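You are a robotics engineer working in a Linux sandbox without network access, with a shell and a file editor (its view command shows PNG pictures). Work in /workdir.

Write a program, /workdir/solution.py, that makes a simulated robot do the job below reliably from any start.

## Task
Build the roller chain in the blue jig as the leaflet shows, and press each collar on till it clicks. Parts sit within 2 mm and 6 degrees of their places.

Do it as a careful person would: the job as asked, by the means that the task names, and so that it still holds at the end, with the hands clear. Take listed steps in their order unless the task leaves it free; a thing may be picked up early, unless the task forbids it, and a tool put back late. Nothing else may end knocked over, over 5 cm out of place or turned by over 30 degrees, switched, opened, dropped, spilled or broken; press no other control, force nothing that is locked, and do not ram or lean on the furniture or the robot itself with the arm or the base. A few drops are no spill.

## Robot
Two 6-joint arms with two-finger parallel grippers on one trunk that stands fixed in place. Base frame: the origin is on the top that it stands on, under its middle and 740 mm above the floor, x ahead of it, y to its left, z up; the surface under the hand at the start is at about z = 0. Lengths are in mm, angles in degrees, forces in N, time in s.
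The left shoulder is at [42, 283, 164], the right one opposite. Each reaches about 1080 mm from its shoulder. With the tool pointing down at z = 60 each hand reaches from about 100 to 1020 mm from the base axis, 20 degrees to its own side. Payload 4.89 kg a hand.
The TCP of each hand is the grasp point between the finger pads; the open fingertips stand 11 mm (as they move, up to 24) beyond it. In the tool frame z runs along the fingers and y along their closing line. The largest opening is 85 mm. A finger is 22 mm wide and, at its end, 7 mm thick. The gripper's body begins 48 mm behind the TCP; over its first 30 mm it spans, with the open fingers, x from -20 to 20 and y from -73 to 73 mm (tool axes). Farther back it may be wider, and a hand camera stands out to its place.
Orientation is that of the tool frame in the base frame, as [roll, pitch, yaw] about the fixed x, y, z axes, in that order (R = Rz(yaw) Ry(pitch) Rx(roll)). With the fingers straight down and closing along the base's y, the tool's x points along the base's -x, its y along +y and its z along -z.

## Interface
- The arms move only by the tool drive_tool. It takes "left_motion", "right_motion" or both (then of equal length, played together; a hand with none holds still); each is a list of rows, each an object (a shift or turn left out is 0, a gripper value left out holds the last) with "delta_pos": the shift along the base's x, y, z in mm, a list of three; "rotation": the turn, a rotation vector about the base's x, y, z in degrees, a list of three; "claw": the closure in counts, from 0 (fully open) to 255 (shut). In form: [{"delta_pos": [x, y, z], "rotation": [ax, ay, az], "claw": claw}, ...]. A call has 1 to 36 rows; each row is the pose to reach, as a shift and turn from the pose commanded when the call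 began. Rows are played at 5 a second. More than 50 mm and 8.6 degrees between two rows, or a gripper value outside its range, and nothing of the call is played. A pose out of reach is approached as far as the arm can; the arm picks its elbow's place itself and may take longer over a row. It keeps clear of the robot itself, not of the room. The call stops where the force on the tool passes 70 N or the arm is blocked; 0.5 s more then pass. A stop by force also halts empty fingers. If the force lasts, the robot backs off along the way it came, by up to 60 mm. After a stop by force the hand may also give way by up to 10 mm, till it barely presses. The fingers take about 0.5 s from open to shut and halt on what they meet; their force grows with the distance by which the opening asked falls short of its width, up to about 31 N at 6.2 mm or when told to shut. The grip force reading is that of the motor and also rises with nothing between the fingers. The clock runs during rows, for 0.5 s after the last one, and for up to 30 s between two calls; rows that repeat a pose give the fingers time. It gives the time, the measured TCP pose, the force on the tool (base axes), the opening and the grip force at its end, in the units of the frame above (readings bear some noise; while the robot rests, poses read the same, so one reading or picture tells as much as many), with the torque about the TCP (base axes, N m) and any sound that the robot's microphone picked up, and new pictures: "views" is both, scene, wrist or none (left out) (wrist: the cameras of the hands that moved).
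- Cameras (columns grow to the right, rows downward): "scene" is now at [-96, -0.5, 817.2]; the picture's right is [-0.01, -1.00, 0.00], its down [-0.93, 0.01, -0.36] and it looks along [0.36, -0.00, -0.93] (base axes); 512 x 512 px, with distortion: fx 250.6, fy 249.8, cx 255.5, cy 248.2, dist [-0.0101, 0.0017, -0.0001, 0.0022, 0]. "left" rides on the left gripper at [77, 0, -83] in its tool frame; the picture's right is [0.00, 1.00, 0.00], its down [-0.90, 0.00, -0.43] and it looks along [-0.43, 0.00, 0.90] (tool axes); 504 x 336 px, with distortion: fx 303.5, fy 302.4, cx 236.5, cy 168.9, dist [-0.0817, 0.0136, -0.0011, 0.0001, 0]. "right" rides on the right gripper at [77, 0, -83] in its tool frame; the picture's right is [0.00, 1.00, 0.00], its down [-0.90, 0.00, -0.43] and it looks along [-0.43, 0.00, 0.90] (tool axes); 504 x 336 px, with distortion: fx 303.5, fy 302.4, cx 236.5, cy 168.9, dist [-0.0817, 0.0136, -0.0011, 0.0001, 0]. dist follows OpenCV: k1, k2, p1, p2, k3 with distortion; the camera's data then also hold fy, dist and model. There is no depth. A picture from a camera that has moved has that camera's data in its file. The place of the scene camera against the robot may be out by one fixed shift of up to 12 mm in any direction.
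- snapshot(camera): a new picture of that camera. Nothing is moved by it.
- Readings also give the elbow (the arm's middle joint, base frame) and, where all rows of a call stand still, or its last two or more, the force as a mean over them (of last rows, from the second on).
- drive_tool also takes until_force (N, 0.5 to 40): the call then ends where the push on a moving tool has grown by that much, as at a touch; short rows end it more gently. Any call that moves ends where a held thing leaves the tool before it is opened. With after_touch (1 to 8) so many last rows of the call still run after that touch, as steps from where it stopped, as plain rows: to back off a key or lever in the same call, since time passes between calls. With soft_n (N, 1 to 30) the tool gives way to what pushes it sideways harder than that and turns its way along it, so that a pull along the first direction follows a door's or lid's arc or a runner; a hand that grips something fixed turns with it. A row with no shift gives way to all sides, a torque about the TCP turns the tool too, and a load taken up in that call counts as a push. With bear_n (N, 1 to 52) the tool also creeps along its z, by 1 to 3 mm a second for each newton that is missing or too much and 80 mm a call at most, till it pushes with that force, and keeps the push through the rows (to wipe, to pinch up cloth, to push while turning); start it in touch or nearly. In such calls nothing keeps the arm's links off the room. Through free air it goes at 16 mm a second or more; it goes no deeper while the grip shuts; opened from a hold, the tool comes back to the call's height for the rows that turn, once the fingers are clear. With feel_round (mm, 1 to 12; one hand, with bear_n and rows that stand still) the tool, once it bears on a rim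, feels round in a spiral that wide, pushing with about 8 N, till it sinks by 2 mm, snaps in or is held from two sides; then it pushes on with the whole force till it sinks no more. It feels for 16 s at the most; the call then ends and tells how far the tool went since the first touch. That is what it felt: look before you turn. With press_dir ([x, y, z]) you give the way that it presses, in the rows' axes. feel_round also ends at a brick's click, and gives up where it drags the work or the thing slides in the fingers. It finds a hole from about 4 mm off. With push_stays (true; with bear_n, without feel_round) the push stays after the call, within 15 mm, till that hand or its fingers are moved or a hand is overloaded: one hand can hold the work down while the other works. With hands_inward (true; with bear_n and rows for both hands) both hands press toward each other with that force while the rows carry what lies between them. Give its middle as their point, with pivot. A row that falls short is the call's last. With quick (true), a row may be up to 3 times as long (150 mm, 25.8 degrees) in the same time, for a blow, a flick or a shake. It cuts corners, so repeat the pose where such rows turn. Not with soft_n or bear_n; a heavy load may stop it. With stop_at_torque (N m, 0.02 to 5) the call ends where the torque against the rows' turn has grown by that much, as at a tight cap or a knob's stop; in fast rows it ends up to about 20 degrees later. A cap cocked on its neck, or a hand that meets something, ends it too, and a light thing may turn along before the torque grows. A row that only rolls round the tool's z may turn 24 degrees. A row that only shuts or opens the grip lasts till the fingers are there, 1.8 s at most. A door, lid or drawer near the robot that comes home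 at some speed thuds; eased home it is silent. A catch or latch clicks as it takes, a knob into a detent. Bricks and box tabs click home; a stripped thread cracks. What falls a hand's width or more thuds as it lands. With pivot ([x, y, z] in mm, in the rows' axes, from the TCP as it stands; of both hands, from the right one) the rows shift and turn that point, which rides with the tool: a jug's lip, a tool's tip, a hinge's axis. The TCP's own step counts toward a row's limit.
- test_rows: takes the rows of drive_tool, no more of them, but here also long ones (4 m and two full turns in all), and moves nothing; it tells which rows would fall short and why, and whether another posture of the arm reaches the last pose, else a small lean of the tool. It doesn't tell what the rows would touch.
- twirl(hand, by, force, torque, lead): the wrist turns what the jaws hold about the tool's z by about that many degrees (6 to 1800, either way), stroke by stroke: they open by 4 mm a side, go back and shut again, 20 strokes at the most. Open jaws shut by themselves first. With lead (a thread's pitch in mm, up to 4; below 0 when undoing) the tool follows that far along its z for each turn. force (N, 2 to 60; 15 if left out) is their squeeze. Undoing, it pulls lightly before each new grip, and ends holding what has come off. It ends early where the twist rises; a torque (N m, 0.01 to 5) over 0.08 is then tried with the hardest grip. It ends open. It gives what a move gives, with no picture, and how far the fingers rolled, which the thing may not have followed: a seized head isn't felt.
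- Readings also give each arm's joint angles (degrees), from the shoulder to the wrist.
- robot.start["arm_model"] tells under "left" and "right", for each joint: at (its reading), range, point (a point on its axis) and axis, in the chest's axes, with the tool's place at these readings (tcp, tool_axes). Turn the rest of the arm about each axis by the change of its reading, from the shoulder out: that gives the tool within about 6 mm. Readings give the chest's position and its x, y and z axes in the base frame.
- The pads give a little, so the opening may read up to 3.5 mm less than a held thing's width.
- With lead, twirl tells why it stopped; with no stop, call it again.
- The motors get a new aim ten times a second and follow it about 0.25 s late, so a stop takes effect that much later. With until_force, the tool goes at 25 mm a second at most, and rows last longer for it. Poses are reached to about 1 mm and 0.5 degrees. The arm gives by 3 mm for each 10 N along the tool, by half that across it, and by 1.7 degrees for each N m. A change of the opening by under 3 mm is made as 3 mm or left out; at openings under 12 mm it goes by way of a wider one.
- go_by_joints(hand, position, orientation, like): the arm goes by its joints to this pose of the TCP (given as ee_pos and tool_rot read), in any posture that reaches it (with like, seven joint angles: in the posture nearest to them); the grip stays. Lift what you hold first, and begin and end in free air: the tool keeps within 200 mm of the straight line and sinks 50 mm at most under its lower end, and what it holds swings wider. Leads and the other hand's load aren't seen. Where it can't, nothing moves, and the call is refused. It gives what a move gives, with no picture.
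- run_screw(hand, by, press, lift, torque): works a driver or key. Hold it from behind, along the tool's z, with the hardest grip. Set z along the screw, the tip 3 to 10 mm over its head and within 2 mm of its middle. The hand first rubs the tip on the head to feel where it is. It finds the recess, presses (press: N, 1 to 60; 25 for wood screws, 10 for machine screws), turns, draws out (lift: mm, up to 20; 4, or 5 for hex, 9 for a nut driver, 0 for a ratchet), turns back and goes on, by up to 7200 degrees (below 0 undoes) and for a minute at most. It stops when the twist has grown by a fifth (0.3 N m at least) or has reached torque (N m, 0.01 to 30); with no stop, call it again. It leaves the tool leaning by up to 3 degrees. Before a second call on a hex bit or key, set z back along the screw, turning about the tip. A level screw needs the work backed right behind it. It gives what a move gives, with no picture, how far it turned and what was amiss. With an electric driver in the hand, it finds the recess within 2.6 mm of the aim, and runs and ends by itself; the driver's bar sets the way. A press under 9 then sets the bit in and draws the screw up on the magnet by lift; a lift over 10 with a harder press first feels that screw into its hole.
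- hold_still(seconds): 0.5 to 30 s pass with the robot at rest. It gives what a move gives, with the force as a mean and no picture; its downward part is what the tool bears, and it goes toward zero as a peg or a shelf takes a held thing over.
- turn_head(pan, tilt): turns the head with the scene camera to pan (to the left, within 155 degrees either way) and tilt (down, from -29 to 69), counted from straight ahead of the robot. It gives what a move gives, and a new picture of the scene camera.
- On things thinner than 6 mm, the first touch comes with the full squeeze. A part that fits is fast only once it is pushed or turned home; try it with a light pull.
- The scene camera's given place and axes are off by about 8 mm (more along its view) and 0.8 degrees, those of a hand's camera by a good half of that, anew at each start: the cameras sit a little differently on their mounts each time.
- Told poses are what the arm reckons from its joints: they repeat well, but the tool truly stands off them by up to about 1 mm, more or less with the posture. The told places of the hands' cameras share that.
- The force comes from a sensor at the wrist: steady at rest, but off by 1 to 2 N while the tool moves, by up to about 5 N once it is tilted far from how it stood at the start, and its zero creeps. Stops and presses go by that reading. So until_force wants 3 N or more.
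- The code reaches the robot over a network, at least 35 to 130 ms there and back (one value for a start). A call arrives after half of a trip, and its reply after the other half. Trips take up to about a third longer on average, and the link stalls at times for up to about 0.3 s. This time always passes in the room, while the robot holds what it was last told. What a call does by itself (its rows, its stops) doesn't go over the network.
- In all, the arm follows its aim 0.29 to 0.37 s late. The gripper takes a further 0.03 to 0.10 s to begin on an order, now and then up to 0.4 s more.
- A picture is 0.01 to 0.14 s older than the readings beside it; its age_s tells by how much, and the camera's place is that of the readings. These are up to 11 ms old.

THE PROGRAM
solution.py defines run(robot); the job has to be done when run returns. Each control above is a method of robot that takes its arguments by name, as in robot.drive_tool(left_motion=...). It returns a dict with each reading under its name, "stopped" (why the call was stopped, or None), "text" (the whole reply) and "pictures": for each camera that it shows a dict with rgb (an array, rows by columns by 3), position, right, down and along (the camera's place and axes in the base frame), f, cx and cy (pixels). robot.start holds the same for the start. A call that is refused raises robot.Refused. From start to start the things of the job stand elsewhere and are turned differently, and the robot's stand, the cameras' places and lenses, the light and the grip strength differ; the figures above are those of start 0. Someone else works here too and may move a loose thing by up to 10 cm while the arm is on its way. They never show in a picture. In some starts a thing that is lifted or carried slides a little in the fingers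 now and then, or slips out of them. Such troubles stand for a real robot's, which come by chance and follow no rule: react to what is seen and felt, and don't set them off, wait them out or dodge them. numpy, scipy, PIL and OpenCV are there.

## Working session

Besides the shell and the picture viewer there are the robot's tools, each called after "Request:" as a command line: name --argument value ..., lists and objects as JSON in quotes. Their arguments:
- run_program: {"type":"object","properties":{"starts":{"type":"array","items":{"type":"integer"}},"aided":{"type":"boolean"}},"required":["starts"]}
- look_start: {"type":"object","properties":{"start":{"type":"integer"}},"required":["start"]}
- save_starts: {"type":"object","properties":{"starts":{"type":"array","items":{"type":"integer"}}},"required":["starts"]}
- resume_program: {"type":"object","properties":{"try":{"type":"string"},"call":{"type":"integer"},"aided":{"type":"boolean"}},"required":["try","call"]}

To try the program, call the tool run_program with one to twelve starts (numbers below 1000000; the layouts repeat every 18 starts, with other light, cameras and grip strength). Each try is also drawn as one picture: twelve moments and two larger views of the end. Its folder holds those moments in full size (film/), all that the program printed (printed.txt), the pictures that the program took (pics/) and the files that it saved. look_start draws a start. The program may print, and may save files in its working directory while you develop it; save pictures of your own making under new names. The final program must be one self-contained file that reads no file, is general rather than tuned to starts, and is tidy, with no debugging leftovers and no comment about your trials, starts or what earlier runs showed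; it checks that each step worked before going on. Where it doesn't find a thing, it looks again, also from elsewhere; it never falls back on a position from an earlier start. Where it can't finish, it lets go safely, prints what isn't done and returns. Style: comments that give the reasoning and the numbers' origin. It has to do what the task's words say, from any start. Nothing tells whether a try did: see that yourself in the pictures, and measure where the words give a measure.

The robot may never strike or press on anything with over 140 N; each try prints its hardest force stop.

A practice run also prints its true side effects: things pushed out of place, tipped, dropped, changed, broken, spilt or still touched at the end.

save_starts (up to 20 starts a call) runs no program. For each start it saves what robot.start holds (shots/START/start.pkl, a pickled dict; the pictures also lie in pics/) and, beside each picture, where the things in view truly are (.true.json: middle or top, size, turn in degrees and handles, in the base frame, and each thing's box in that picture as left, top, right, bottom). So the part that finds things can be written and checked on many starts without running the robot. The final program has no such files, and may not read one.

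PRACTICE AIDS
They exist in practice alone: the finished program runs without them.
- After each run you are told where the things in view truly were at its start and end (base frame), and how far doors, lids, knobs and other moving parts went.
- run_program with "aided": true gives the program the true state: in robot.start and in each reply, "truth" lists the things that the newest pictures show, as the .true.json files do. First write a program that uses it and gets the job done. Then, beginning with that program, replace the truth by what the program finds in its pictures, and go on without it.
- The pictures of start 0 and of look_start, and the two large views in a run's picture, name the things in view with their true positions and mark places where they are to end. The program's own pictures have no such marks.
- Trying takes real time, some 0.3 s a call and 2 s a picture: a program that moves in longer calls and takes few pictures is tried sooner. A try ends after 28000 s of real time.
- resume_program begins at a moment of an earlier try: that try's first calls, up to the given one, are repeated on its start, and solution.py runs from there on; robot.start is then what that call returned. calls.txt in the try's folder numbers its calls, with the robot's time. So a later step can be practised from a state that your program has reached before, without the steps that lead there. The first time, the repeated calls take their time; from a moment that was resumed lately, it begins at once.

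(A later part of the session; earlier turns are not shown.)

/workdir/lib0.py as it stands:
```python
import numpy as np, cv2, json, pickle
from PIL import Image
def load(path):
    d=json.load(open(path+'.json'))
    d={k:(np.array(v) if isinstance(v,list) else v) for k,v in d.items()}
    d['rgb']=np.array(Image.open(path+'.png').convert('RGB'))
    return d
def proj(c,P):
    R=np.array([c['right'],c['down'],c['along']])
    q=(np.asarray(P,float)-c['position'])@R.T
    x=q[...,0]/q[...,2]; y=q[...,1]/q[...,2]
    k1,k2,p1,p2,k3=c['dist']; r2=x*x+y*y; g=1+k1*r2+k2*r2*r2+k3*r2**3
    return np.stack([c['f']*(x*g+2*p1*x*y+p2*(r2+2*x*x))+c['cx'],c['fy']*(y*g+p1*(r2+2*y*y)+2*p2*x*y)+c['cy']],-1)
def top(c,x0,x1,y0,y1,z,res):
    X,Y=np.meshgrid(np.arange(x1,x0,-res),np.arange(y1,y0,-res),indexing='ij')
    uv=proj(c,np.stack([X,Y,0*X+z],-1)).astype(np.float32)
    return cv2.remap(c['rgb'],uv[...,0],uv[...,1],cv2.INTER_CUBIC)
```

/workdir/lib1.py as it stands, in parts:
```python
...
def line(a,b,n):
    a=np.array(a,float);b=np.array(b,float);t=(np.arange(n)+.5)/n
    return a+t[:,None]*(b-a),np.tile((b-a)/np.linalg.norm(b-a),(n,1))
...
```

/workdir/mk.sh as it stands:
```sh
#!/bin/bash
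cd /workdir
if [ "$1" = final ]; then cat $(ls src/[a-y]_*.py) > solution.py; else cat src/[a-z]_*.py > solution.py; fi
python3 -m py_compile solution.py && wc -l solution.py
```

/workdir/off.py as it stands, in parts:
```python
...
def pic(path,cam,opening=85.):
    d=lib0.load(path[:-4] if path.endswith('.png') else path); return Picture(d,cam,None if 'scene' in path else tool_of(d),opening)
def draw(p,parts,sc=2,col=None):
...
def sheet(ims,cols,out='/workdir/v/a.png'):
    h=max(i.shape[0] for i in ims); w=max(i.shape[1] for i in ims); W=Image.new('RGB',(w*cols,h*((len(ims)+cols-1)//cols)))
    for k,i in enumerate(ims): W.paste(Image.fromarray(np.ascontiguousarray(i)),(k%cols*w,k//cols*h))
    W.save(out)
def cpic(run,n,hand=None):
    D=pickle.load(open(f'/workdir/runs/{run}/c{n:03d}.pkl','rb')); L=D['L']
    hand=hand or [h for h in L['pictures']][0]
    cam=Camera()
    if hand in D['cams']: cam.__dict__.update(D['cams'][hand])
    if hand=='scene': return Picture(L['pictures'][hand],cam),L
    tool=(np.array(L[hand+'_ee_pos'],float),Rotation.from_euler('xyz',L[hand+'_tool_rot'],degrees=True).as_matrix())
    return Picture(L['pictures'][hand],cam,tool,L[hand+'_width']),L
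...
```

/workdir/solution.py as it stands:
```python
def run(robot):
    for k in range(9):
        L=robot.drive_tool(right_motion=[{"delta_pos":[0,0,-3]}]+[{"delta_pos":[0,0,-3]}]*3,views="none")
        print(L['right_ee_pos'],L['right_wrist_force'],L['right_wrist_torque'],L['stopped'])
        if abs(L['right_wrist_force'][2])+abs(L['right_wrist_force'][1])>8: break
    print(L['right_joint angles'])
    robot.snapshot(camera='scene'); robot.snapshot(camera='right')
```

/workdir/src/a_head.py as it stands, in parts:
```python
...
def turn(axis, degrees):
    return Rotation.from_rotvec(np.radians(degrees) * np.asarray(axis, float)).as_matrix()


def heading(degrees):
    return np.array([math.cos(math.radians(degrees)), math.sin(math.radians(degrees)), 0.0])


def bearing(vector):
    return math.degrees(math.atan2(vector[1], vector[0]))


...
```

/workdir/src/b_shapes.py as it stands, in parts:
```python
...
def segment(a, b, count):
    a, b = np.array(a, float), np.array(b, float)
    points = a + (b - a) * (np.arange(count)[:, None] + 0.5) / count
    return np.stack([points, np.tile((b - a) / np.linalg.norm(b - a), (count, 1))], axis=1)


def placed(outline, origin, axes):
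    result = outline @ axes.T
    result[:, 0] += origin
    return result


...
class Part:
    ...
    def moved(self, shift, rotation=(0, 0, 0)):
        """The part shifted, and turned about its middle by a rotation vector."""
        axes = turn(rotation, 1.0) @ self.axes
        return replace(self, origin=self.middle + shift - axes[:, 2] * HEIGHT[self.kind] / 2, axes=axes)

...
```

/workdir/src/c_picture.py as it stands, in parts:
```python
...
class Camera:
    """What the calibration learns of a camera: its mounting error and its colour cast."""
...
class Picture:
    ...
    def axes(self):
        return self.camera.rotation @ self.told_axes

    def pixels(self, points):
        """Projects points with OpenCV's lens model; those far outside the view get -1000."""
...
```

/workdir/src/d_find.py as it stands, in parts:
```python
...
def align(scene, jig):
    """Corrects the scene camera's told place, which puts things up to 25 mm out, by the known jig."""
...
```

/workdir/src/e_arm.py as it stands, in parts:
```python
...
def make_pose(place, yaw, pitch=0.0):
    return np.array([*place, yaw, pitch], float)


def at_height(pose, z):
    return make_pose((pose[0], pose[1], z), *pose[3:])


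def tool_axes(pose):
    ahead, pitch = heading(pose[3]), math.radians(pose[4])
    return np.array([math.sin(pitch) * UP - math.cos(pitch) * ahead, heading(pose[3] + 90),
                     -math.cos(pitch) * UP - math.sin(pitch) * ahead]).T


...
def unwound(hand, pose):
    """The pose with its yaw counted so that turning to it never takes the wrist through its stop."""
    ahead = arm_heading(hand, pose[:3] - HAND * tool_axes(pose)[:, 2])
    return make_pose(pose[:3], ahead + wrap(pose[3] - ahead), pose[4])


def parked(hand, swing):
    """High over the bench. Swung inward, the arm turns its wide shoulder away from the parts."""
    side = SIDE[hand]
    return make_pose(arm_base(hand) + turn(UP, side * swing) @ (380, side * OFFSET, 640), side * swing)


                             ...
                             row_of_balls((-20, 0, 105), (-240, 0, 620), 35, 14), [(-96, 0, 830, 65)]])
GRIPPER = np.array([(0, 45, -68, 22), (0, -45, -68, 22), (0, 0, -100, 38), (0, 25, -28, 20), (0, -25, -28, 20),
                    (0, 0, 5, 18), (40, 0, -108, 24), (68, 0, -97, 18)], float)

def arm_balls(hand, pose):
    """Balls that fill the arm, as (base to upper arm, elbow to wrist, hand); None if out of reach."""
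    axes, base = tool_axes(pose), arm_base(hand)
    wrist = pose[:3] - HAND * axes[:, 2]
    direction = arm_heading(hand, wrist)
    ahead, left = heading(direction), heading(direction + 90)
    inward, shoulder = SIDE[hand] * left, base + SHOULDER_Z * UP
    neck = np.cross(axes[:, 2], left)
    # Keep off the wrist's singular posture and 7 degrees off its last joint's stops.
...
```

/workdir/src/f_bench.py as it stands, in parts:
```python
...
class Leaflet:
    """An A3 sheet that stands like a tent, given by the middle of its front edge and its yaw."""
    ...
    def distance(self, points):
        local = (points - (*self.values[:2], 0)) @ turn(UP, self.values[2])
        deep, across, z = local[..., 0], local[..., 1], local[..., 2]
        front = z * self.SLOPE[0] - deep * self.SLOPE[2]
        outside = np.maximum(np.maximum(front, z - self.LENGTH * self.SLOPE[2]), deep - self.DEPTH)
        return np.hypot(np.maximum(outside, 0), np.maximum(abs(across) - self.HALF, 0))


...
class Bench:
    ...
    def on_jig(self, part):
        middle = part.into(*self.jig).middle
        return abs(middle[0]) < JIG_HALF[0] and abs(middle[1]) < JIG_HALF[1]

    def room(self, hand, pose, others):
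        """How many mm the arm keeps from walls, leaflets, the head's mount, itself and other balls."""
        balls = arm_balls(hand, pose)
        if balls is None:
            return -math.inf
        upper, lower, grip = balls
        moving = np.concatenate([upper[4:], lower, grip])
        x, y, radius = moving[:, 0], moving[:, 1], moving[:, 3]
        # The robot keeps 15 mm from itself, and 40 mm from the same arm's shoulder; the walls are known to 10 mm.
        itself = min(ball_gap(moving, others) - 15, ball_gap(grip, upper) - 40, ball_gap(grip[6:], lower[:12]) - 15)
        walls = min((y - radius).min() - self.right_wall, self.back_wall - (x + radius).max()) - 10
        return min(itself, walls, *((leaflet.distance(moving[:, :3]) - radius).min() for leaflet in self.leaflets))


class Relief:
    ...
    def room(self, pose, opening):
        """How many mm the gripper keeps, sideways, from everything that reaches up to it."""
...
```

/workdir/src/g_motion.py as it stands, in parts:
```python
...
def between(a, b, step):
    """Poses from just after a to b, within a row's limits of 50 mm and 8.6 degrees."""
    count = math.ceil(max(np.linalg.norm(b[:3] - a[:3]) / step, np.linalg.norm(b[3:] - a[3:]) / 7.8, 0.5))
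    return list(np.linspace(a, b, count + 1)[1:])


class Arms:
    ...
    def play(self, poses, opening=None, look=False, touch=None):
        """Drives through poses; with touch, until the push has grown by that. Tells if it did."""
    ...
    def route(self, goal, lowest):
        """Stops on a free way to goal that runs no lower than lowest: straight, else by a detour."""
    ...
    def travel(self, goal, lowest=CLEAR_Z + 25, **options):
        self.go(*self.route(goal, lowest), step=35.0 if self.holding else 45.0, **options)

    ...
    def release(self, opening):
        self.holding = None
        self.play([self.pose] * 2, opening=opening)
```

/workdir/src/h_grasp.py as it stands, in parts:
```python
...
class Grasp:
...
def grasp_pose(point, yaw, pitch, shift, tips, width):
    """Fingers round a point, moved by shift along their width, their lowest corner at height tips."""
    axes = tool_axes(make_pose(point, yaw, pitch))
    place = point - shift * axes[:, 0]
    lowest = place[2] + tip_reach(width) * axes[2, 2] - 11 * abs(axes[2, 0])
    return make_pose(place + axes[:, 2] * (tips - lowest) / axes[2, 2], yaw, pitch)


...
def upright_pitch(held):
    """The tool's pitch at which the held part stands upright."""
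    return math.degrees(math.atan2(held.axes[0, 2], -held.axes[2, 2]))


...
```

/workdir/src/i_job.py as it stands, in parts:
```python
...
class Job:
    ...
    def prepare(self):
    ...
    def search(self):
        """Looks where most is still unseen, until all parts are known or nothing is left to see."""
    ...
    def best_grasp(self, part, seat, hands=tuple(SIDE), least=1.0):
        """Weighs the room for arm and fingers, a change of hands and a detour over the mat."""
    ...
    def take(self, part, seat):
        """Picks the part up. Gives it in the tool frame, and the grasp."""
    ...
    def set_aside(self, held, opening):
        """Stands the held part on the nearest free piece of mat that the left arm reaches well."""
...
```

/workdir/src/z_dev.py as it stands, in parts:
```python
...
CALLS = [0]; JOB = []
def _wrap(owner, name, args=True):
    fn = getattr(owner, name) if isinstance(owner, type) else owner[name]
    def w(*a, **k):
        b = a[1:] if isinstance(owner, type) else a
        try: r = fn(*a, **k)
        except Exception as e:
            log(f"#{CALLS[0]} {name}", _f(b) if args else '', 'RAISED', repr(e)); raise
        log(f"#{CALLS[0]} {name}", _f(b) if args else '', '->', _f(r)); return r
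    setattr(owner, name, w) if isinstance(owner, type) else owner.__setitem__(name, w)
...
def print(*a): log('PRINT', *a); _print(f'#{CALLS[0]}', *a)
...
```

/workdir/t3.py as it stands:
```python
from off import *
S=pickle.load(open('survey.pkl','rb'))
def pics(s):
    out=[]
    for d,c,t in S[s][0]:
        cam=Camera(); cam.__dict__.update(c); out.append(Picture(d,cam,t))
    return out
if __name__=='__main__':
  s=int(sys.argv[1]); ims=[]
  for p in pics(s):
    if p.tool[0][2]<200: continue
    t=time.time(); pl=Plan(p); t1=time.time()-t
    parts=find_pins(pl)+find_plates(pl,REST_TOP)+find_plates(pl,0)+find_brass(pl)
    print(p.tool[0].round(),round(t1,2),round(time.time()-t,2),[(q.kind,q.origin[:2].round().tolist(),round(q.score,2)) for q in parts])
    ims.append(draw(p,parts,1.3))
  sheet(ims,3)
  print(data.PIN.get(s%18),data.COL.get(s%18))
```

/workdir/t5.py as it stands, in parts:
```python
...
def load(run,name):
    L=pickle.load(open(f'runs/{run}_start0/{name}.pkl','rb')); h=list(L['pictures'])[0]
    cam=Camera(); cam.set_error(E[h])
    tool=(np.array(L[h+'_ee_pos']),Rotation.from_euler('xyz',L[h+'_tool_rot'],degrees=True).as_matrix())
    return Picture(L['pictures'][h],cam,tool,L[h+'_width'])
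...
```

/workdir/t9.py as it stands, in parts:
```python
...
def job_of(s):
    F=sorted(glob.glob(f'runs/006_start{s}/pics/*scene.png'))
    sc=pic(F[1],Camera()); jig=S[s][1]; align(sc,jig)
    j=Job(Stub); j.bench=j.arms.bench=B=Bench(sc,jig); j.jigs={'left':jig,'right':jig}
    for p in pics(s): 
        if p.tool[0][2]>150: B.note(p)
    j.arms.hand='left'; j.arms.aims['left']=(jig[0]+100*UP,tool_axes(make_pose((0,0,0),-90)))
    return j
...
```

View /workdir/v/a.png

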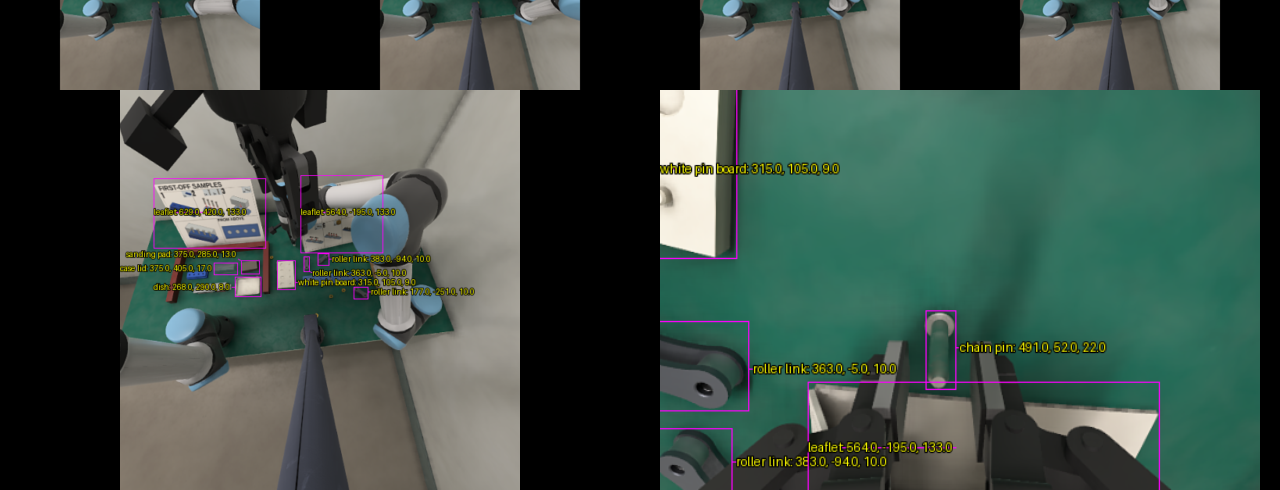

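```bash
cd /workdir && cat > t.py <<'EOF'
from off import *
cal=pickle.load(open('runs/008_start3/cal.pkl','rb'))
P=[]
for n in (54,59,64):
    p,L=cpic('008_start3',n); P.append(p)
c=np.array([564,-195,0.]); front=c-96.5*heading(9)
v=np.array([front[0],front[1],9.])
def full(v):
    a,b=(np.array((0,s*210.,0)) for s in (1,-1))
    e=[segment(a,b,60),segment(a,a+297*Leaflet.SLOPE,40),segment(b,b+297*Leaflet.SLOPE,40),segment(a,a+(193,0,0),30)]
    return placed(np.concatenate(e),np.array([v[0],v[1],0.]),turn(UP,v[2]))
sheet([draw(p,[full(v)],2)[100:600,100:800] for p in P[::2]],2)
l=Leaflet(v)
for pose in ([489.4,56.9,68,-75,0],[485.8,55.6,62.7,-45,0],[491.8,56.6,48.4,-105,0]):
    u,lo,g=arm_balls('right',np.array(pose)); d=l.distance(g[:,:3])-g[:,3]; print(d.round(1), (l.distance(lo[:,:3])-lo[:,3]).min())
    zs=np.arange(40,260,20); print('axis',l.distance(np.array(pose[:3])+zs[:,None]*UP).round(1))
EOF
python3 t.py
```

```text
[119.8  83.1  54.1  60.1  41.1  24.8  33.2  43.   16.6  33.1  29.   32.5  70.5 102.9] 65.61438426156326
axis [50.5 50.5 51.8 54.6 58.7 63.8 69.7 76.2 83.3 90.7 98.3]
[120.7  83.8  54.6  60.6  41.3  24.8  54.2  24.   16.3  44.4  15.8  31.7  70.3 100.8] 66.30793009437856
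axis [49.7 49.9 51.3 54.3 58.5 63.8 69.8 76.5 83.6 91.  98.8]
[108.9  72.3  44.5  50.5  32.4  18.1   9.5  53.2  12.8  19.6  40.   31.8  62.3  93.9] 55.03122719199081
axis [49.8 49.8 49.8 50.8 53.3 57.1 62.1 67.9 74.4 81.4 88.7]
```

View /workdir/v/a.png

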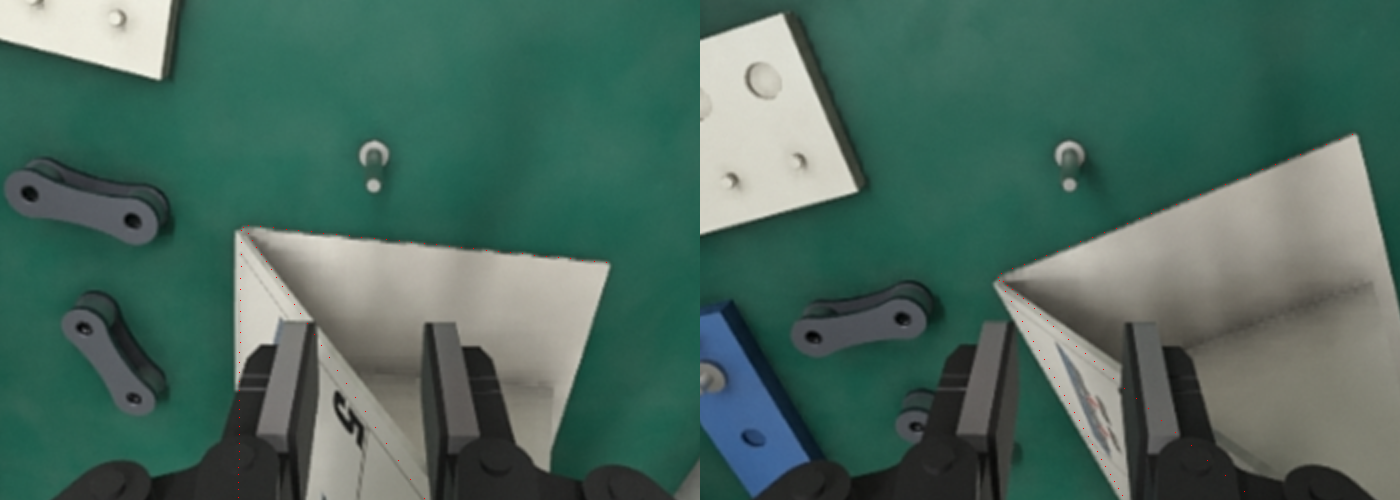

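```bash
cd /workdir && cat > t.py <<'EOF'
from off import *
p=pic('runs/009_start3/pics/090_scene.png',Camera())
im=p.data['rgb'].astype(float); im=(255*(im/255)**0.5).astype(np.uint8)
a=cv2.resize(im[0:260,0:330],None,fx=2,fy=2,interpolation=cv2.INTER_CUBIC)
q=pic('start0/pics/000_scene.png',Camera()); im=q.data['rgb'].astype(float); im=(255*(im/255)**0.5).astype(np.uint8)
b=cv2.resize(im[20:200,120:400],None,fx=2.4,fy=2.4,interpolation=cv2.INTER_CUBIC)
sheet([a,b],2)
EOF
python3 t.py
```

```text
(no output)
```

View /workdir/v/a.png

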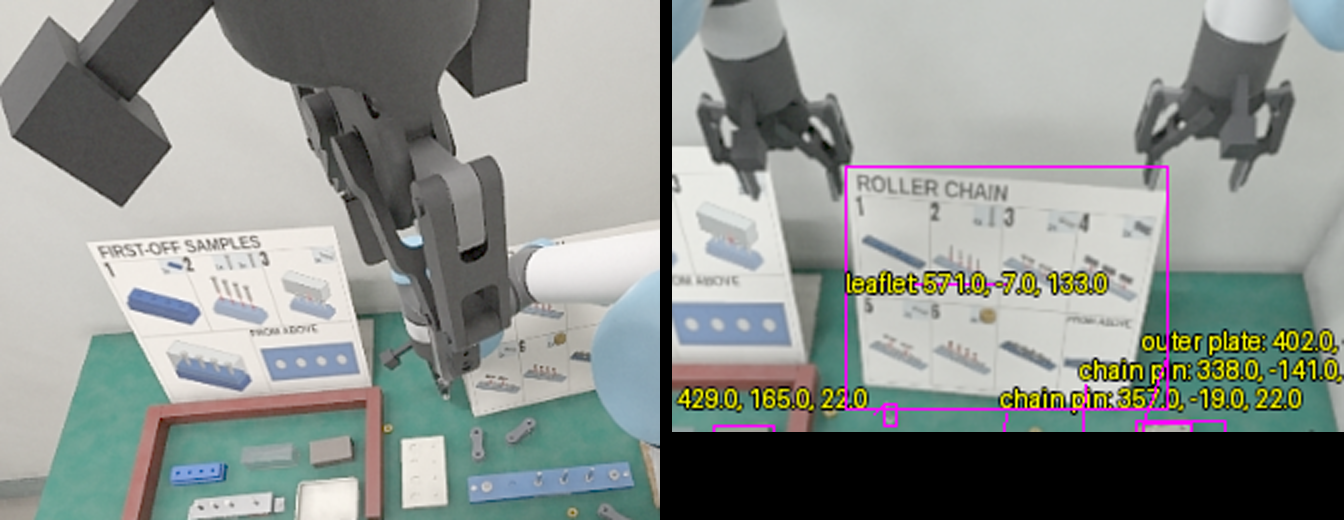

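```bash
cd /workdir && cat > t.py <<'EOF'
from off import *
cal=pickle.load(open('runs/008_start3/cal.pkl','rb'))
p=pic('runs/009_start3/pics/090_scene.png',Camera())
jig=cal['jigs']['left']; align(p,jig); print(p.camera.shift)
im=p.data['rgb'].astype(float); im=(255*(im/255)**0.5).astype(np.uint8)
sc=3
a=cv2.resize(im[0:220,0:330],None,fx=sc,fy=sc,interpolation=cv2.INTER_CUBIC)
pose=np.array([99,18.3,639.8,-65,0]); A=tool_axes(pose)
def P(q): return ((p.pixels(pose[:3]+A@np.array(q,float))+.5)*sc).astype(int)
def box(lo,hi,col):
    import itertools
    C=list(itertools.product(*zip(lo,hi)))
    for i,u in enumerate(C):
        for w in C[:i]:
            if sum(x!=y for x,y in zip(u,w))==1: cv2.line(a,tuple(map(int,P(u))),tuple(map(int,P(w))),col,1)
box((-62,-15,-140),(-35,15,-105),(255,0,0))
cv2.circle(a,tuple(map(int,P((77,0,-83)))),4,(255,255,0),-1)
cv2.circle(a,tuple(map(int,P((0,42,11)))),4,(0,255,255),-1);cv2.circle(a,tuple(map(int,P((0,-42,11)))),4,(0,255,255),-1)
for t in range(0,360,6):
    cv2.circle(a,tuple(map(int,P((38*np.cos(np.radians(t)),38*np.sin(np.radians(t)),-120)))),1,(0,255,0),-1)
sheet([a],1)
EOF
python3 t.py
```

```text
[  0.01 -10.46  10.9 ]
```

View /workdir/v/a.png

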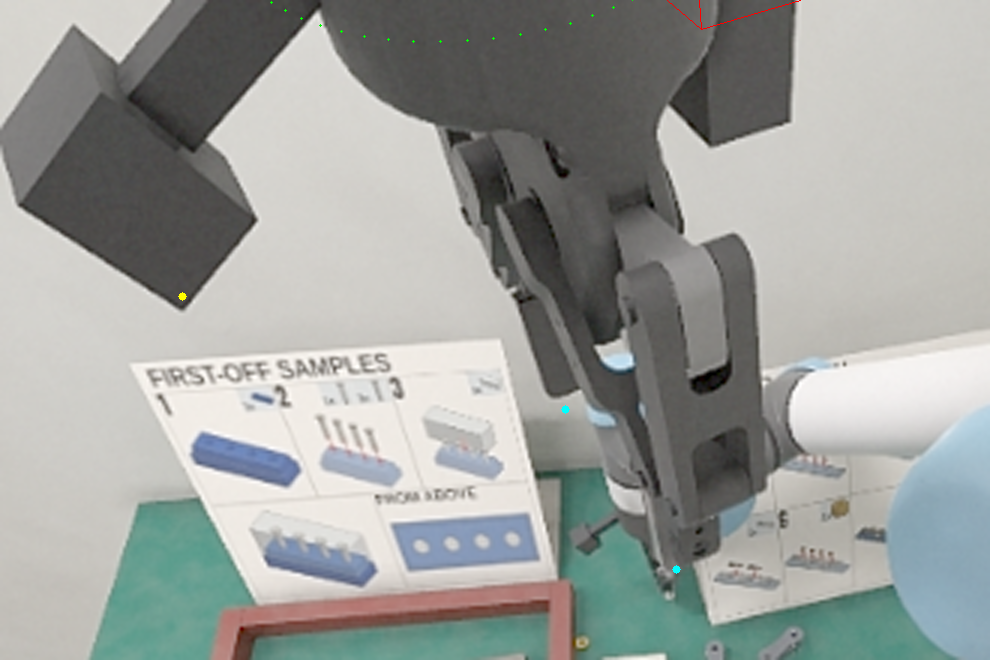

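```bash
cd /workdir && cat > t.py <<'EOF'
from off import *
cal=pickle.load(open('runs/008_start3/cal.pkl','rb'))
p=pic('runs/009_start3/pics/090_scene.png',Camera())
jig=cal['jigs']['left']; align(p,jig)
pose=np.array([99,18.3,639.8,-65,0]); A=tool_axes(pose)
def P(q): return ((p.pixels(pose[:3]+A@np.array(q,float))+.5)*3)
for w in (10,15,20,25):
  print(w,[least_squares(lambda v:P((v[0],-w,v[1]))-u,(-50,-100)).x for u in ((712,145),(791,120))])
for w in (15,21):
  print('cam',w,[least_squares(lambda v:P((v[0],-w,v[1]))-u,(50,-100)).x for u in ((183,308),(256,217),(20,205),(103,92))])
print('tip', least_squares(lambda v:P((v[0],-50,v[1]))-(700,565),(0,0)).x)
print([least_squares(lambda v:P((v[0],0,v[1]))-u,(0,-100)).x for u in ((322,10),(715,20),(657,130),(445,125))])
EOF
python3 t.py
```

```text
10 [array([-38.86, -82.89]), array([-60.42, -82.47])]
15 [array([-36.15, -85.65]), array([-57.05, -85.24])]
20 [array([-33.45, -88.41]), array([-53.68, -88.01])]
25 [array([-30.74, -91.17]), array([-50.32, -90.79])]
cam 15 [array([ 75.94, -89.07]), array([ 56.2 , -98.39]), array([  85.47, -108.83]), array([  65.49, -117.96])]
cam 21 [array([ 74.96, -92.26]), array([  55.97, -101.23]), array([  84.13, -111.27]), array([  64.91, -120.06])]
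tip [-5.11  3.46]
[array([  29.49, -115.17]), array([-46.51, -99.3 ]), array([-30.11, -83.82]), array([ 16.02, -95.93])]
```

```bash
cd /workdir && python3 - <<'EOF'
import re
s=open('src/e_arm.py').read()
old=s[s.index("GRIPPER = np.array("):s.index("def arm_balls")]
new='''# The gripper: linkage, body, fingers, the camera on its bracket, and a housing opposite to it.
GRIPPER = np.array([(0, 45, -68, 22), (0, -45, -68, 22), (0, 0, -100, 38), (0, 25, -28, 20), (0, -25, -28, 20),
                    (0, 0, 5, 18), (40, 0, -108, 24), (68, 0, -97, 20),
                    *((-44, y, z, 21) for y in (8, -8) for z in (-95, -122))], float)


'''
open('src/e_arm.py','w').write(s.replace(old,new))
s=open('src/z_dev.py').read()
s=s.replace('''RAISED', repr(e)); raise''','''RAISED', repr(e)); dump(); raise''')
s=s.replace("def _wrap(owner",'''def dump():
    import copy
    j = copy.copy(JOB[0]); j.robot = None; j.arms = copy.copy(j.arms); j.arms.robot = None
    if j.bench is None: return
    j.bench = j.arms.bench = copy.copy(j.bench); j.bench.overviews = []
    def plain(o):
        if type(o).__module__ == __name__ or type(o).__name__ in ('Job', 'Arms', 'Bench', 'Leaflet', 'Part', 'Camera', 'Grasp'):
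            return ('__obj__', type(o).__name__, plain(o.__dict__))
        if isinstance(o, dict): return {k: plain(v) for k, v in o.items() if k != 'pictures'}
        if type(o) in (list, tuple): return type(o)(plain(v) for v in o)
        return o
    import gzip
    with gzip.open(f's{CALLS[0]:03d}.pkl.gz', 'wb', 1) as f: pickle.dump(plain(j), f)
def _wrap(owner''')
open('src/z_dev.py','w').write(s)
EOF
cat >> off.py <<'EOF'
def state(run,n):
    import gzip
    def un(o):
        if type(o) is tuple and len(o)==3 and isinstance(o[0],str) and o[0]=='__obj__':
            x=object.__new__(globals()[o[1]]); x.__dict__.update(un(o[2])); return x
        if isinstance(o,dict): return {k:un(v) for k,v in o.items()}
        if type(o) in (list,tuple): return type(o)(un(v) for v in o)
        return o
    j=un(pickle.load(gzip.open(f'/workdir/runs/{run}/s{n:03d}.pkl.gz'))); j.arms.bench=j.bench; return j
EOF
cat t9.py | head -50
```

```text
from t3 import *
class Stub:
    start=pickle.load(open('shots/0/start.pkl','rb'))
def job_of(s):
    F=sorted(glob.glob(f'runs/006_start{s}/pics/*scene.png'))
    sc=pic(F[1],Camera()); jig=S[s][1]; align(sc,jig)
    j=Job(Stub); j.bench=j.arms.bench=B=Bench(sc,jig); j.jigs={'left':jig,'right':jig}
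    for p in pics(s): 
        if p.tool[0][2]>150: B.note(p)
    j.arms.hand='left'; j.arms.aims['left']=(jig[0]+100*UP,tool_axes(make_pose((0,0,0),-90)))
    return j
if __name__=='__main__':
  for s in map(int,sys.argv[1:]):
    j=job_of(s); B=j.bench; out=[]; t=time.time()
    for q in list(B.loose):
        if q.kind=='collar':
            B.loose.remove(q); q=q.moved((0,0,(14 if B.on_jig(q) else 0)-q.floor)); B.loose.append(q)
    for q in sorted(B.loose,key=lambda q:q.kind):
        seat=next(x for x in SEATS if x.kind==q.kind)
        g=j.best_grasp(q,seat,least=-math.inf)
        if g is None: out.append(f'{q.kind[:3]}{q.middle[:2].round().astype(int)} NONE'); continue
        j.arms.hand=g.hand; j.arms.aims[g.hand]=(B.jig[0]+(0,60,100),tool_axes(make_pose((0,0,0),0)))
        try: n=len(j.arms.route(at_height(g.pose,93),93))
        except Trouble: n='NOROUTE'
        j.arms.hand='left'; j.arms.aims['left']=(B.jig[0]+100*UP,tool_axes(make_pose((0,0,0),-90)))
        if g.cost>25 or n not in(1,2): out.append(f'{q.kind[:3]}{q.middle[:2].round().astype(int)} {g.hand[0]} y{wrap(g.pose[3]):.0f} p{g.pose[4]:.0f} c{g.cost:.0f}{"" if g.exact else " rough"} r{j.arms.room(g.hand,g.pose):.0f} f{Relief(B,q.middle,q).room(g.pose,g.opening):.0f} n{n}')
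    print(s,len(B.loose),round(time.time()-t,1),' | '.join(out))
```

```bash
cd /workdir && python3 - <<'EOF'
s=open('src/f_bench.py').read()
old='''        return min(itself, walls, *((leaflet'''
new='''        low_things = (moving[:, 2] - radius)[:-len(GRIPPER)].min() - FENCE_TOP
        return min(itself, walls, low_things, *((leaflet'''
assert old in s
open('src/f_bench.py','w').write(s.replace(old,new))
EOF
cat > collect2.py <<'EOF'

def _run(robot):
    job = Job(robot); arms = job.arms
    job.prepare(); job.search(); bench = job.bench
    names = {'pin': 'chain pin', 'plate': 'outer plate', 'link': 'roller link', 'collar': 'collar'}
    plain = grasps_of
    rng = np.random.default_rng(int(bench.jig[0][1]) % 1000)
    def shoot(kind, spot):
        for z in (190,):
            yaw = arms.pose[3]
            for dy in (0, 30, -30, 60, -60, 90, -90):
                pose = make_pose((spot[0], spot[1], z), yaw + dy)
                if arms.room(arms.hand, pose) > 15: break
            arms.travel(pose, opening=30, look=True)
        T = [t for t in arms.reply['truth'] if t['name'] == names[kind]]
        if not T: return
        t = min(T, key=lambda t: gap(t['centre'], spot)); log('TRUTH', t); _print(kind, t['centre'], t['yaw'], t['tilt'], end='; ')
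        n = 0
        for dy in (0, 70, -70, 35, -35):
            pose = make_pose((*t['centre'][:2], 86), yaw + dy)
            if arms.room(arms.hand, pose) > 15 and n < 2:
                arms.travel(pose, look=True); n += 1
        bench.bare &= np.linalg.norm(bench.points[..., :2] - t['centre'][:2], axis=2) > 30
    todo = [('pin', 'drop'), ('pin', 'lay'), ('link', 'lay'), ('collar', 'lay'), ('pin', 'drop'), ('link', 'drop'), ('plate', 'drop'),
            ('pin', 'lay'), ('link', 'lay'), ('collar', 'drop'), ('plate', 'jig'), ('collar', 'lay')]
    for kind, how in todo:
        try:
            def mine(part):
                if how == 'lay' and kind == 'link':
                    for yaw in (90, -90):
                        yield Grasp(grasp_pose(part.middle, bearing(part.axes[:, 0]) + yaw, -25, 0, 2, LENGTH), LENGTH, 85, 0, False)
                elif how == 'lay' and kind == 'collar':
                    for yaw in range(0, 360, 30):
                        yield Grasp(grasp_pose(part.middle, yaw, -30, 2, 0.5, 17), 17, 27, 0, False)
                else: yield from plain(part)
            globals()['grasps_of'] = mine
            parts = [p for p in bench.loose if p.kind == kind and p.score > 0 and not bench.on_jig(p)]
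            gs = [(job.best_grasp(p, None, least=-math.inf), p) for p in parts]
            part = min([g for g in gs if g[0]], key=lambda g: g[0].cost)[1]
            held, grasp = job.take(part, None)
            if how == 'lay':
                want = 60 if kind != 'link' else 62
                p0 = upright_pitch(held)
                fake = held.moved((0, 0, 0), (0, want - p0, 0))
                if abs(upright_pitch(fake) - want) > 1: fake = held.moved((0, 0, 0), (0, p0 - want, 0))
                n = len(bench.loose)
                job.set_aside(fake, grasp.opening)
                spot = bench.loose.pop().middle
            else:
                start = arms.pose
                up = at_height(start, start[2] + 55)
                arms.go(up)
                if how == 'jig':
                    up = make_pose(bench.jig[0] + (5, 30, 95), start[3] + 20); arms.travel(up)
                    arms.release(grasp.opening)
                else:
                    to = bench.jig[0] - start[:3]; to[2] = 0; to /= np.linalg.norm(to)
                    arms.holding = None
                    arms.play([up + np.r_[to * d, 0, 0] for d in (3, 20, 40)], opening=grasp.opening)
                spot = up
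            shoot(kind, spot)
        except Exception as e:
            _print(kind, how, repr(e)); log(traceback.format_exc())
            if arms.holding: arms.release(40)
            arms.go(at_height(arms.pose, max(arms.pose[2], 110)))
    for y in (-200, -60, 80, 200):
        for x, yaw in ((190, -90), (330, -60)):
            pose = make_pose((x, bench.jig[0][1] + y, 220), yaw)
            try:
                if arms.room(arms.hand, pose) > 20: arms.travel(pose, opening=85, look=True)
            except Trouble: pass
EOF
./mk.sh && cat collect2.py >> solution.py && python3 -m py_compile solution.py
```

```text
1507 solution.py
```

Request:
run_program --starts '[0,7,17,11]' --aided true

```text
start 0: the program ran to its end; ended at 66 s after 20 calls; force stops 0; side effects: none; picture: runs/010_start0/film.png
truly, at the start (base frame, mm): outer plate middle [273.0, -297.0, 18.0], turned -77.0 degrees; chain pin middle [357.0, -19.0, 22.0], turned -155.0 degrees; outer plate middle [316.0, -287.0, 18.0], turned -77.0 degrees; chain pin middle [429.0, 165.0, 22.0], turned 30.0 degrees; outer plate middle [359.0, -277.0, 18.0], turned -77.0 degrees; chain pin middle [338.0, -141.0, 22.0], turned 100.0 degrees; outer plate middle [402.0, -267.0, 18.0], turned -77.0 degrees; roller link middle [162.0, -185.0, 10.0], turned -51.0 degrees; roller link middle [182.0, -3.0, 10.0], turned -48.0 degrees; roller link middle [51.0, -227.0, 10.0], turned -54.0 degrees; collar middle [402.0, -65.0, 5.0], turned -98.0 degrees; collar middle [440.0, 259.0, 5.0], turned 131.0 degrees; leaflet middle [571.0, -7.0, 133.0], turned -95.0 degrees; white pin board middle [315.0, 205.0, 9.0], turned -90.0 degrees; sanding pad middle [375.0, 385.0, 13.0]; plate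 rest middle [338.0, -282.0, 8.0], turned -77.0 degrees
truly, at the end (base frame, mm): chain pin middle [56.0, 125.0, 22.0], turned -150.0 degrees; outer plate middle [273.0, -297.0, 18.0], turned -77.0 degrees; chain pin middle [357.0, -19.0, 22.0], turned -155.0 degrees; outer plate middle [316.0, -287.0, 18.0], turned -77.0 degrees; chain pin middle [429.0, 165.0, 22.0], turned 30.0 degrees; outer plate middle [359.0, -277.0, 18.0], turned -77.0 degrees; chain pin middle [338.0, -141.0, 22.0], turned 100.0 degrees; outer plate middle [402.0, -267.0, 18.0], turned -77.0 degrees; roller link middle [162.0, -185.0, 10.0], turned -51.0 degrees; roller link middle [182.0, -3.0, 10.0], turned -48.0 degrees; roller link middle [51.0, -227.0, 10.0], turned -54.0 degrees; collar middle [402.0, -65.0, 5.0], turned -98.0 degrees; collar middle [237.0, 144.0, 5.0], turned 3.0 degrees; collar middle [177.0, 165.0, 5.0], turned 46.0 degrees; plate rest middle [338.0, -282.0, 8.0], turned -77.0 degrees
    try: _run(Spy(robot))
         ~~~~^^^^^^^^^^^^
  File "solution.py", line 1511, in _run
    job.prepare(); job.search(); bench = job.bench
                   ~~~~~~~~~~^^
  File "solution.py", line 1205, in search
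    arms.travel(pose, opening=85, look=True)
    ~~~~~~~~~~~^^^^^^^^^^^^^^^^^^^^^^^^^^^^^
  File "solution.py", line 975, in travel
    self.go(*self.route(goal, lowest), step=35.0 if self.holding else 45.0, **options)
             ~~~~~~~~~~^^^^^^^^^^^^^^
  File "solution.py", line 972, in route
    raise Trouble("there is no free way")
<run_path>.Trouble: there is no free way

time 66.2 calls 20

start 7: the program ran to its end; ended at 292 s after 114 calls; force stops 0; side effects: ch link1 is still touched; picture: runs/010_start7/film.png
truly, at the start (base frame, mm): chain pin middle [303.0, 261.0, 22.0], turned 12.0 degrees; outer plate middle [350.0, -298.0, 18.0], turned -72.0 degrees; outer plate middle [392.0, -285.0, 18.0], turned -72.0 degrees; chain pin middle [370.0, -83.0, 22.0], turned 165.0 degrees; outer plate middle [434.0, -271.0, 18.0], turned -72.0 degrees; chain pin middle [191.0, 268.0, 22.0], turned 35.0 degrees; outer plate middle [475.0, -257.0, 18.0], turned -72.0 degrees; roller link middle [100.0, 49.0, 10.0], turned -7.0 degrees; roller link middle [361.0, 89.0, 10.0], turned -170.0 degrees; roller link middle [164.0, -32.0, 10.0], turned -41.0 degrees; collar middle [358.0, 192.0, 17.0], turned 38.0 degrees; collar middle [421.0, 255.0, 5.0], turned -148.0 degrees; leaflet middle [568.0, 37.0, 133.0], turned -90.0 degrees; leaflet middle [629.0, 520.0, 133.0], turned -90.0 degrees; sanding pad middle [375.0, 385.0, 13.0]; case lid middle [375.0, 505.0, 17.0], turned -90.0 degrees
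truly, at the end (base frame, mm): chain pin middle [303.0, 261.0, 22.0], turned 12.0 degrees; outer plate middle [350.0, -298.0, 18.0], turned -72.0 degrees; chain pin middle [122.0, 116.0, 6.0], turned -98.0 degrees; outer plate middle [392.0, -285.0, 18.0], turned -72.0 degrees; chain pin middle [399.0, -83.0, 6.0], turned 68.0 degrees; outer plate middle [434.0, -271.0, 18.0], turned -72.0 degrees; chain pin middle [203.0, 241.0, 6.0], turned 23.0 degrees; outer plate middle [475.0, -257.0, 18.0], turned -72.0 degrees; roller link middle [100.0, 49.0, 10.0], turned -7.0 degrees; roller link middle [99.0, -20.0, 630.0], turned 155.0 degrees; roller link middle [191.0, -134.0, 19.0], turned 30.0 degrees; collar middle [358.0, 192.0, 17.0], turned 38.0 degrees; collar middle [421.0, 255.0, 5.0], turned -148.0 degrees; collar middle [326.0, -83.0, 5.0], turned -161.0 degrees; white pin board middle [315.0, 205.0, 9.0], turned -90.0 degrees; leaflet middle [568.0, 37.0, 133.0], turned -90.0 degrees
pin [370.0, -83.0, 22.0] 169.0 0; pin [122.0, 116.0, 6.0] -98.0 95; link lay Trouble('there is no free place on the mat')
collar lay Trouble('the fingers closed to 74 mm, not 17')
pin drop Trouble('the fingers closed to 74 mm, not 8')
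link drop Trouble("the link isn't where it was")
plate drop Trouble("the plate isn't where it was")
pin lay Trouble('the fingers met something on the way to the pin')
link lay Trouble('there is no free place on the mat')
collar drop Trouble('the fingers met something on the way to the collar')
plate jig Trouble("the plate isn't where it was")
collar lay Trouble('the fingers closed to 74 mm, not 17')
time 291.9 calls 114

start 17: the program ran to its end; ended at 68 s after 20 calls; force stops 0; side effects: none; picture: runs/010_start17/film.png
truly, at the start (base frame, mm): chain pin middle [423.0, 179.0, 22.0], turned -98.0 degrees; outer plate middle [217.0, -297.0, 18.0], turned -70.0 degrees; outer plate middle [259.0, -282.0, 18.0], turned -70.0 degrees; outer plate middle [300.0, -267.0, 18.0], turned -70.0 degrees; chain pin middle [393.0, -39.0, 22.0], turned 8.0 degrees; outer plate middle [341.0, -251.0, 18.0], turned -70.0 degrees; roller link middle [99.0, 172.0, 10.0], turned 58.0 degrees; roller link middle [358.0, -129.0, 10.0], turned -59.0 degrees; roller link middle [407.0, -406.0, 10.0], turned -18.0 degrees; leaflet middle [553.0, -63.0, 133.0], turned -94.0 degrees; white pin board middle [315.0, 205.0, 9.0], turned -90.0 degrees; sanding pad middle [375.0, 385.0, 13.0]; leaflet middle [629.0, 520.0, 133.0], turned -90.0 degrees; plate rest middle [279.0, -274.0, 8.0], turned -70.0 degrees; dish middle [268.0, 390.0, 8.0], turned -90.0 degrees
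truly, at the end (base frame, mm): chain pin middle [423.0, 179.0, 22.0], turned -98.0 degrees; outer plate middle [217.0, -297.0, 18.0], turned -70.0 degrees; chain pin middle [176.0, 151.0, 22.0], turned 109.0 degrees; outer plate middle [259.0, -282.0, 18.0], turned -70.0 degrees; chain pin middle [162.0, -64.0, 22.0], turned -90.0 degrees; outer plate middle [300.0, -267.0, 18.0], turned -70.0 degrees; chain pin middle [393.0, -39.0, 22.0], turned 8.0 degrees; outer plate middle [341.0, -251.0, 18.0], turned -70.0 degrees; roller link middle [99.0, 172.0, 10.0], turned 58.0 degrees; roller link middle [358.0, -129.0, 10.0], turned -59.0 degrees; roller link middle [407.0, -406.0, 10.0], turned -18.0 degrees; collar middle [304.0, -5.0, 8.0], turned 87.0 degrees; collar middle [154.0, -6.0, 5.0], turned 11.0 degrees; plate rest middle [279.0, -274.0, 8.0], turned -70.0 degrees; leaflet middle [553.0, -63.0, 133.0], turned -94.0 degrees
    try: _run(Spy(robot))
         ~~~~^^^^^^^^^^^^
  File "solution.py", line 1511, in _run
    job.prepare(); job.search(); bench = job.bench
                   ~~~~~~~~~~^^
  File "solution.py", line 1205, in search
    arms.travel(pose, opening=85, look=True)
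    ~~~~~~~~~~~^^^^^^^^^^^^^^^^^^^^^^^^^^^^^
  File "solution.py", line 975, in travel
    self.go(*self.route(goal, lowest), step=35.0 if self.holding else 45.0, **options)
             ~~~~~~~~~~^^^^^^^^^^^^^^
  File "solution.py", line 972, in route
    raise Trouble("there is no free way")
<run_path>.Trouble: there is no free way

time 67.7 calls 20

start 11: the program ran to its end; ended at 326 s after 120 calls; force stops 0; side effects: ch link2 is still touched; picture: runs/010_start11/film.png
truly, at the start (base frame, mm): chain pin middle [317.0, -145.0, 22.0], turned -41.0 degrees; outer plate middle [244.0, -561.0, 18.0], turned -71.0 degrees; chain pin middle [93.0, -43.0, 22.0], turned 105.0 degrees; outer plate middle [286.0, -546.0, 18.0], turned -71.0 degrees; chain pin middle [154.0, -18.0, 22.0], turned 12.0 degrees; outer plate middle [327.0, -532.0, 18.0], turned -71.0 degrees; chain pin middle [498.0, 12.0, 22.0], turned 93.0 degrees; outer plate middle [369.0, -517.0, 18.0], turned -71.0 degrees; roller link middle [365.0, -224.0, 10.0], turned -161.0 degrees; roller link middle [44.0, -132.0, 10.0], turned -142.0 degrees; roller link middle [170.0, -356.0, 10.0], turned -90.0 degrees; collar middle [233.0, -353.0, 8.0], turned 88.0 degrees; collar middle [263.0, -155.0, 19.0], turned 116.0 degrees; collar middle [174.0, -211.0, 5.0], turned 110.0 degrees; leaflet middle [556.0, -291.0, 133.0], turned -86.0 degrees; white pin board middle [315.0, 5.0, 9.0], turned -90.0 degrees
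truly, at the end (base frame, mm): chain pin middle [346.0, -141.0, 6.0], turned -88.0 degrees; outer plate middle [244.0, -561.0, 18.0], turned -71.0 degrees; chain pin middle [93.0, -43.0, 22.0], turned 105.0 degrees; outer plate middle [286.0, -546.0, 18.0], turned -71.0 degrees; chain pin middle [152.0, -80.0, 6.0], turned 52.0 degrees; outer plate middle [327.0, -532.0, 18.0], turned -71.0 degrees; chain pin middle [514.0, -10.0, 6.0], turned 31.0 degrees; outer plate middle [369.0, -517.0, 18.0], turned -71.0 degrees; roller link middle [172.0, -206.0, 19.0], turned 30.0 degrees; roller link middle [44.0, -132.0, 10.0], turned -142.0 degrees; roller link middle [99.0, 19.0, 628.0], turned 25.0 degrees; collar middle [233.0, -353.0, 8.0], turned 88.0 degrees; collar middle [263.0, -155.0, 19.0], turned 116.0 degrees; collar middle [174.0, -211.0, 5.0], turned 110.0 degrees; collar middle [240.0, -265.0, 19.0], turned -177.0 degrees; white pin board middle [315.0, 5.0, 9.0], turned -90.0 degrees
pin [317.0, -145.0, 22.0] -25.0 0; pin [152.0, -80.0, 6.0] 52.0 95; link lay Trouble('there is no free place on the mat')
collar lay Trouble('the fingers closed to 74 mm, not 17')
pin drop Trouble('the fingers closed to 74 mm, not 8')
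link drop Trouble("the link isn't where it was")
plate drop Trouble("the plate couldn't be measured")
pin lay Trouble('the fingers closed to 74 mm, not 8')
link lay Trouble('there is no free place on the mat')
collar drop Trouble('the fingers met something on the way to the collar')
plate jig Trouble("the plate isn't where it was")
collar lay Trouble('the fingers closed to 74 mm, not 17')
time 325.5 calls 120
```

```bash
cd /workdir && tail -3 runs/010_start17/log.txt | cut -c1-150; grep "#20 " runs/010_start17/log.txt; cat > t.py <<'EOF'
from t9 import *
j=job_of(35); a=j.arms; a.hand='right'
st=make_pose((260,-348,220),-90); a.aims['right']=(st[:3],tool_axes(st))
print(a.pose,a.room('right',a.pose))
bad=[];n=0;t=time.time()
for x,y,yaw in product((120,260,400,460),(-100,100,200,290),range(0,360,45)):
    p=make_pose((x,y,220),yaw)
    if a.room('right',p)>20:
        n+=1
        try: a.route(p,93)
        except Trouble: bad.append((x,y,yaw,round(unwound('right',p)[3])))
print(n,bad,time.time()-t)
EOF
python3 t.py
```

```text
  File "solution.py", line 972, in route
    raise Trouble("there is no free way")
<run_path>.Trouble: there is no free way
   #20 t68 r n12 [259.9, -347.8, 219.9] y-90 w85.3   PIC
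[ 260. -348.  220.  -90.    0.] 41.685394031496344
105 [] 42.451221227645874
```

```bash
cd /workdir && cat > t.py <<'EOF'
from t9 import *
j=job_of(35); a=j.arms; a.hand='right'
st=make_pose((260,-348,220),-90); a.aims['right']=(st[:3],tool_axes(st))
print(a.room('right',parked('right',0)), a.route(parked('right',0),93))
bad=[];n=0;t=time.time()
for x,y,yaw in product((120,190,330,460),(-470,-410,-280,-150,36,356),range(0,360,45)):
    p=make_pose((x,y,220),yaw)
    if a.room('right',p)>20:
        n+=1
        try: a.route(p,93)
        except Trouble: bad.append((x,y,yaw,round(unwound('right',p)[3])))
print(n,bad,time.time()-t)
EOF
python3 t.py
```

```text
57.0 [array([ 440., -286.,  640.,   -0.,    0.])]
73 [(120, 36, 0, 0), (120, 36, 45, 45), (120, 36, 90, 90), (120, 36, 135, 135), (120, 36, 180, 180), (120, 36, 225, 225), (120, 36, 270, -90), (120, 36, 315, -45)] 26.430786848068237
```

```bash
cd /workdir && cat > t.py <<'EOF'
from t9 import *
j=job_of(35); a=j.arms; a.hand='right'
st=make_pose((260,-348,220),-90); a.aims['right']=(st[:3],tool_axes(st))
p=unwound('right',make_pose((120,36,220),-90))
print([round(a.room('right',q)) for q in between(st,p,25)])
for y in (36,):
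  print([round(a.room('right',make_pose((x,y,220),-90))) for x in range(100,300,10)])
u,l,g=arm_balls('right',make_pose((150,0,220),-90)); o=a.idle['left']
for n,b in (('u',u),('l',l),('g',g)):
    d=np.linalg.norm(b[:,None,:3]-o[:,:3],axis=2)-b[:,3:]-o[:,3]; i,k=np.unravel_index(d.argmin(),d.shape); print(n,d.min(),b[i],o[k])
t=time.time()
for k in range(200): a.room('right',st)
print((time.time()-t)/200)
EOF
python3 t.py
```

```text
[42, 46, 47, 9, -22, -47, -65, -75, -79, -76, -69, -59, -45, -29, -11, 8, 28]
[26, 27, 28, 30, 32, 34, 36, 38, 41, 43, 46, 49, 51, 54, 57, 59, 59, 59, 59, 59]
u 255.03404110800216 [ -55.73 -352.45  164.     63.  ] [-53.85   0.   184.23  35.  ]
l 139.54594498618854 [ 99.59 -86.36 462.    45.  ] [ 99.15  18.97 635.    18.  ]
g 118.31380961368708 [150.   0. 462.  45.] [ 99.15  18.97 635.    18.  ]
0.000325014591217041
```

```bash
cd /workdir && cat > t.py <<'EOF'
from t9 import *
j=job_of(35); a=j.arms; a.hand='right'; B=j.bench
print(B.right_wall,B.back_wall,[l.values for l in B.leaflets])
for z in (100,220,320):
  print(z)
  for x in range(460,100,-50):
    print(x,' '.join(f"{max(-99,a.room('right',make_pose((x,y,z),-90))):4.0f}" for y in range(300,-500,-50)))
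EOF
python3 t.py
```

```text
-548.0 736.0 [array([456.3 , -57.74,  -3.81]), array([535.38, 507.88,  -1.55])]
100
460   59   59   48   23   20   17   14   11    8    6    3   -0   12   27   -7  -39
410   59   59   59   59   59   59   59   56   53   50   47   44   49   30   -1  -30
360   59   59   59   59   59   59   59   59   59   48   41   46   59   34    8  -17
310   59   59   59   59   59   59   59   59   45   28   23   36   59   40   21    2
260   59   59   59   59   59   59   59   53   24    3   -1   20   21   -2   -8  -10
210   40   59   59   59   59   59   59   35   -0  -27  -35   -4  -32  -63  -99  -99
160   -1   29   59   59   59   59   59   18  -25  -62  -79  -41  -99  -99  -99  -99
110  -39    0   45   59   59   44   33    5  -47  -96  -99  -99  -99  -99  -99  -99
220
460   59   59   59   59   59   59   59   59   59   55   50   52   56   27   -7  -39
410   59   59   59   59   59   59   59   59   50   40   38   46   59   30   -1  -30
360   59   59   59   59   59   59   59   49   30   21   23   38   59   34    8  -17
310   59   59   59   59   59   59   56   28    8   -2    3   27   59   40   21    2
260   59   59   59   59   59   59   38    6  -18  -30  -22   13   59   41    2    7
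210   59   59   59   59   59   59   20  -17  -46  -62  -55   -9   18  -11  -99  -99
160   47   59   59   59   59   48    4  -38  -75  -99  -97  -42  -99  -99  -99  -99
110   24   59   59   59   59   40   -8  -56  -99  -99  -99  -95  -99  -99  -99  -99
320
460  -99   59   59   59   59   59   59   59   58   48   46   50   59   27   -7  -39
410   59   59   59   59   59   59   59   57   41   33   34   44   59   30   -1  -30
360   59   59   59   59   59   59   59   38   21   14   19   37   59   34    8  -17
310   59   59   59   59   59   59   42   16   -2   -8    0   27   59   40   21    2
260   59   59   59   59   49   54   23   -7  -27  -35  -23   13   59   51   16   23
210   53   59   57   28   17   28    4  -30  -55  -66  -54   -7   59   25  -99  -99
160   19   47   39    8   -2    5  -12  -51  -82  -99  -92  -37  -99  -99  -99  -99
110   -8   33   28    1   -0   -3  -25  -69  -99  -99  -99  -86  -99  -99  -99  -99
```

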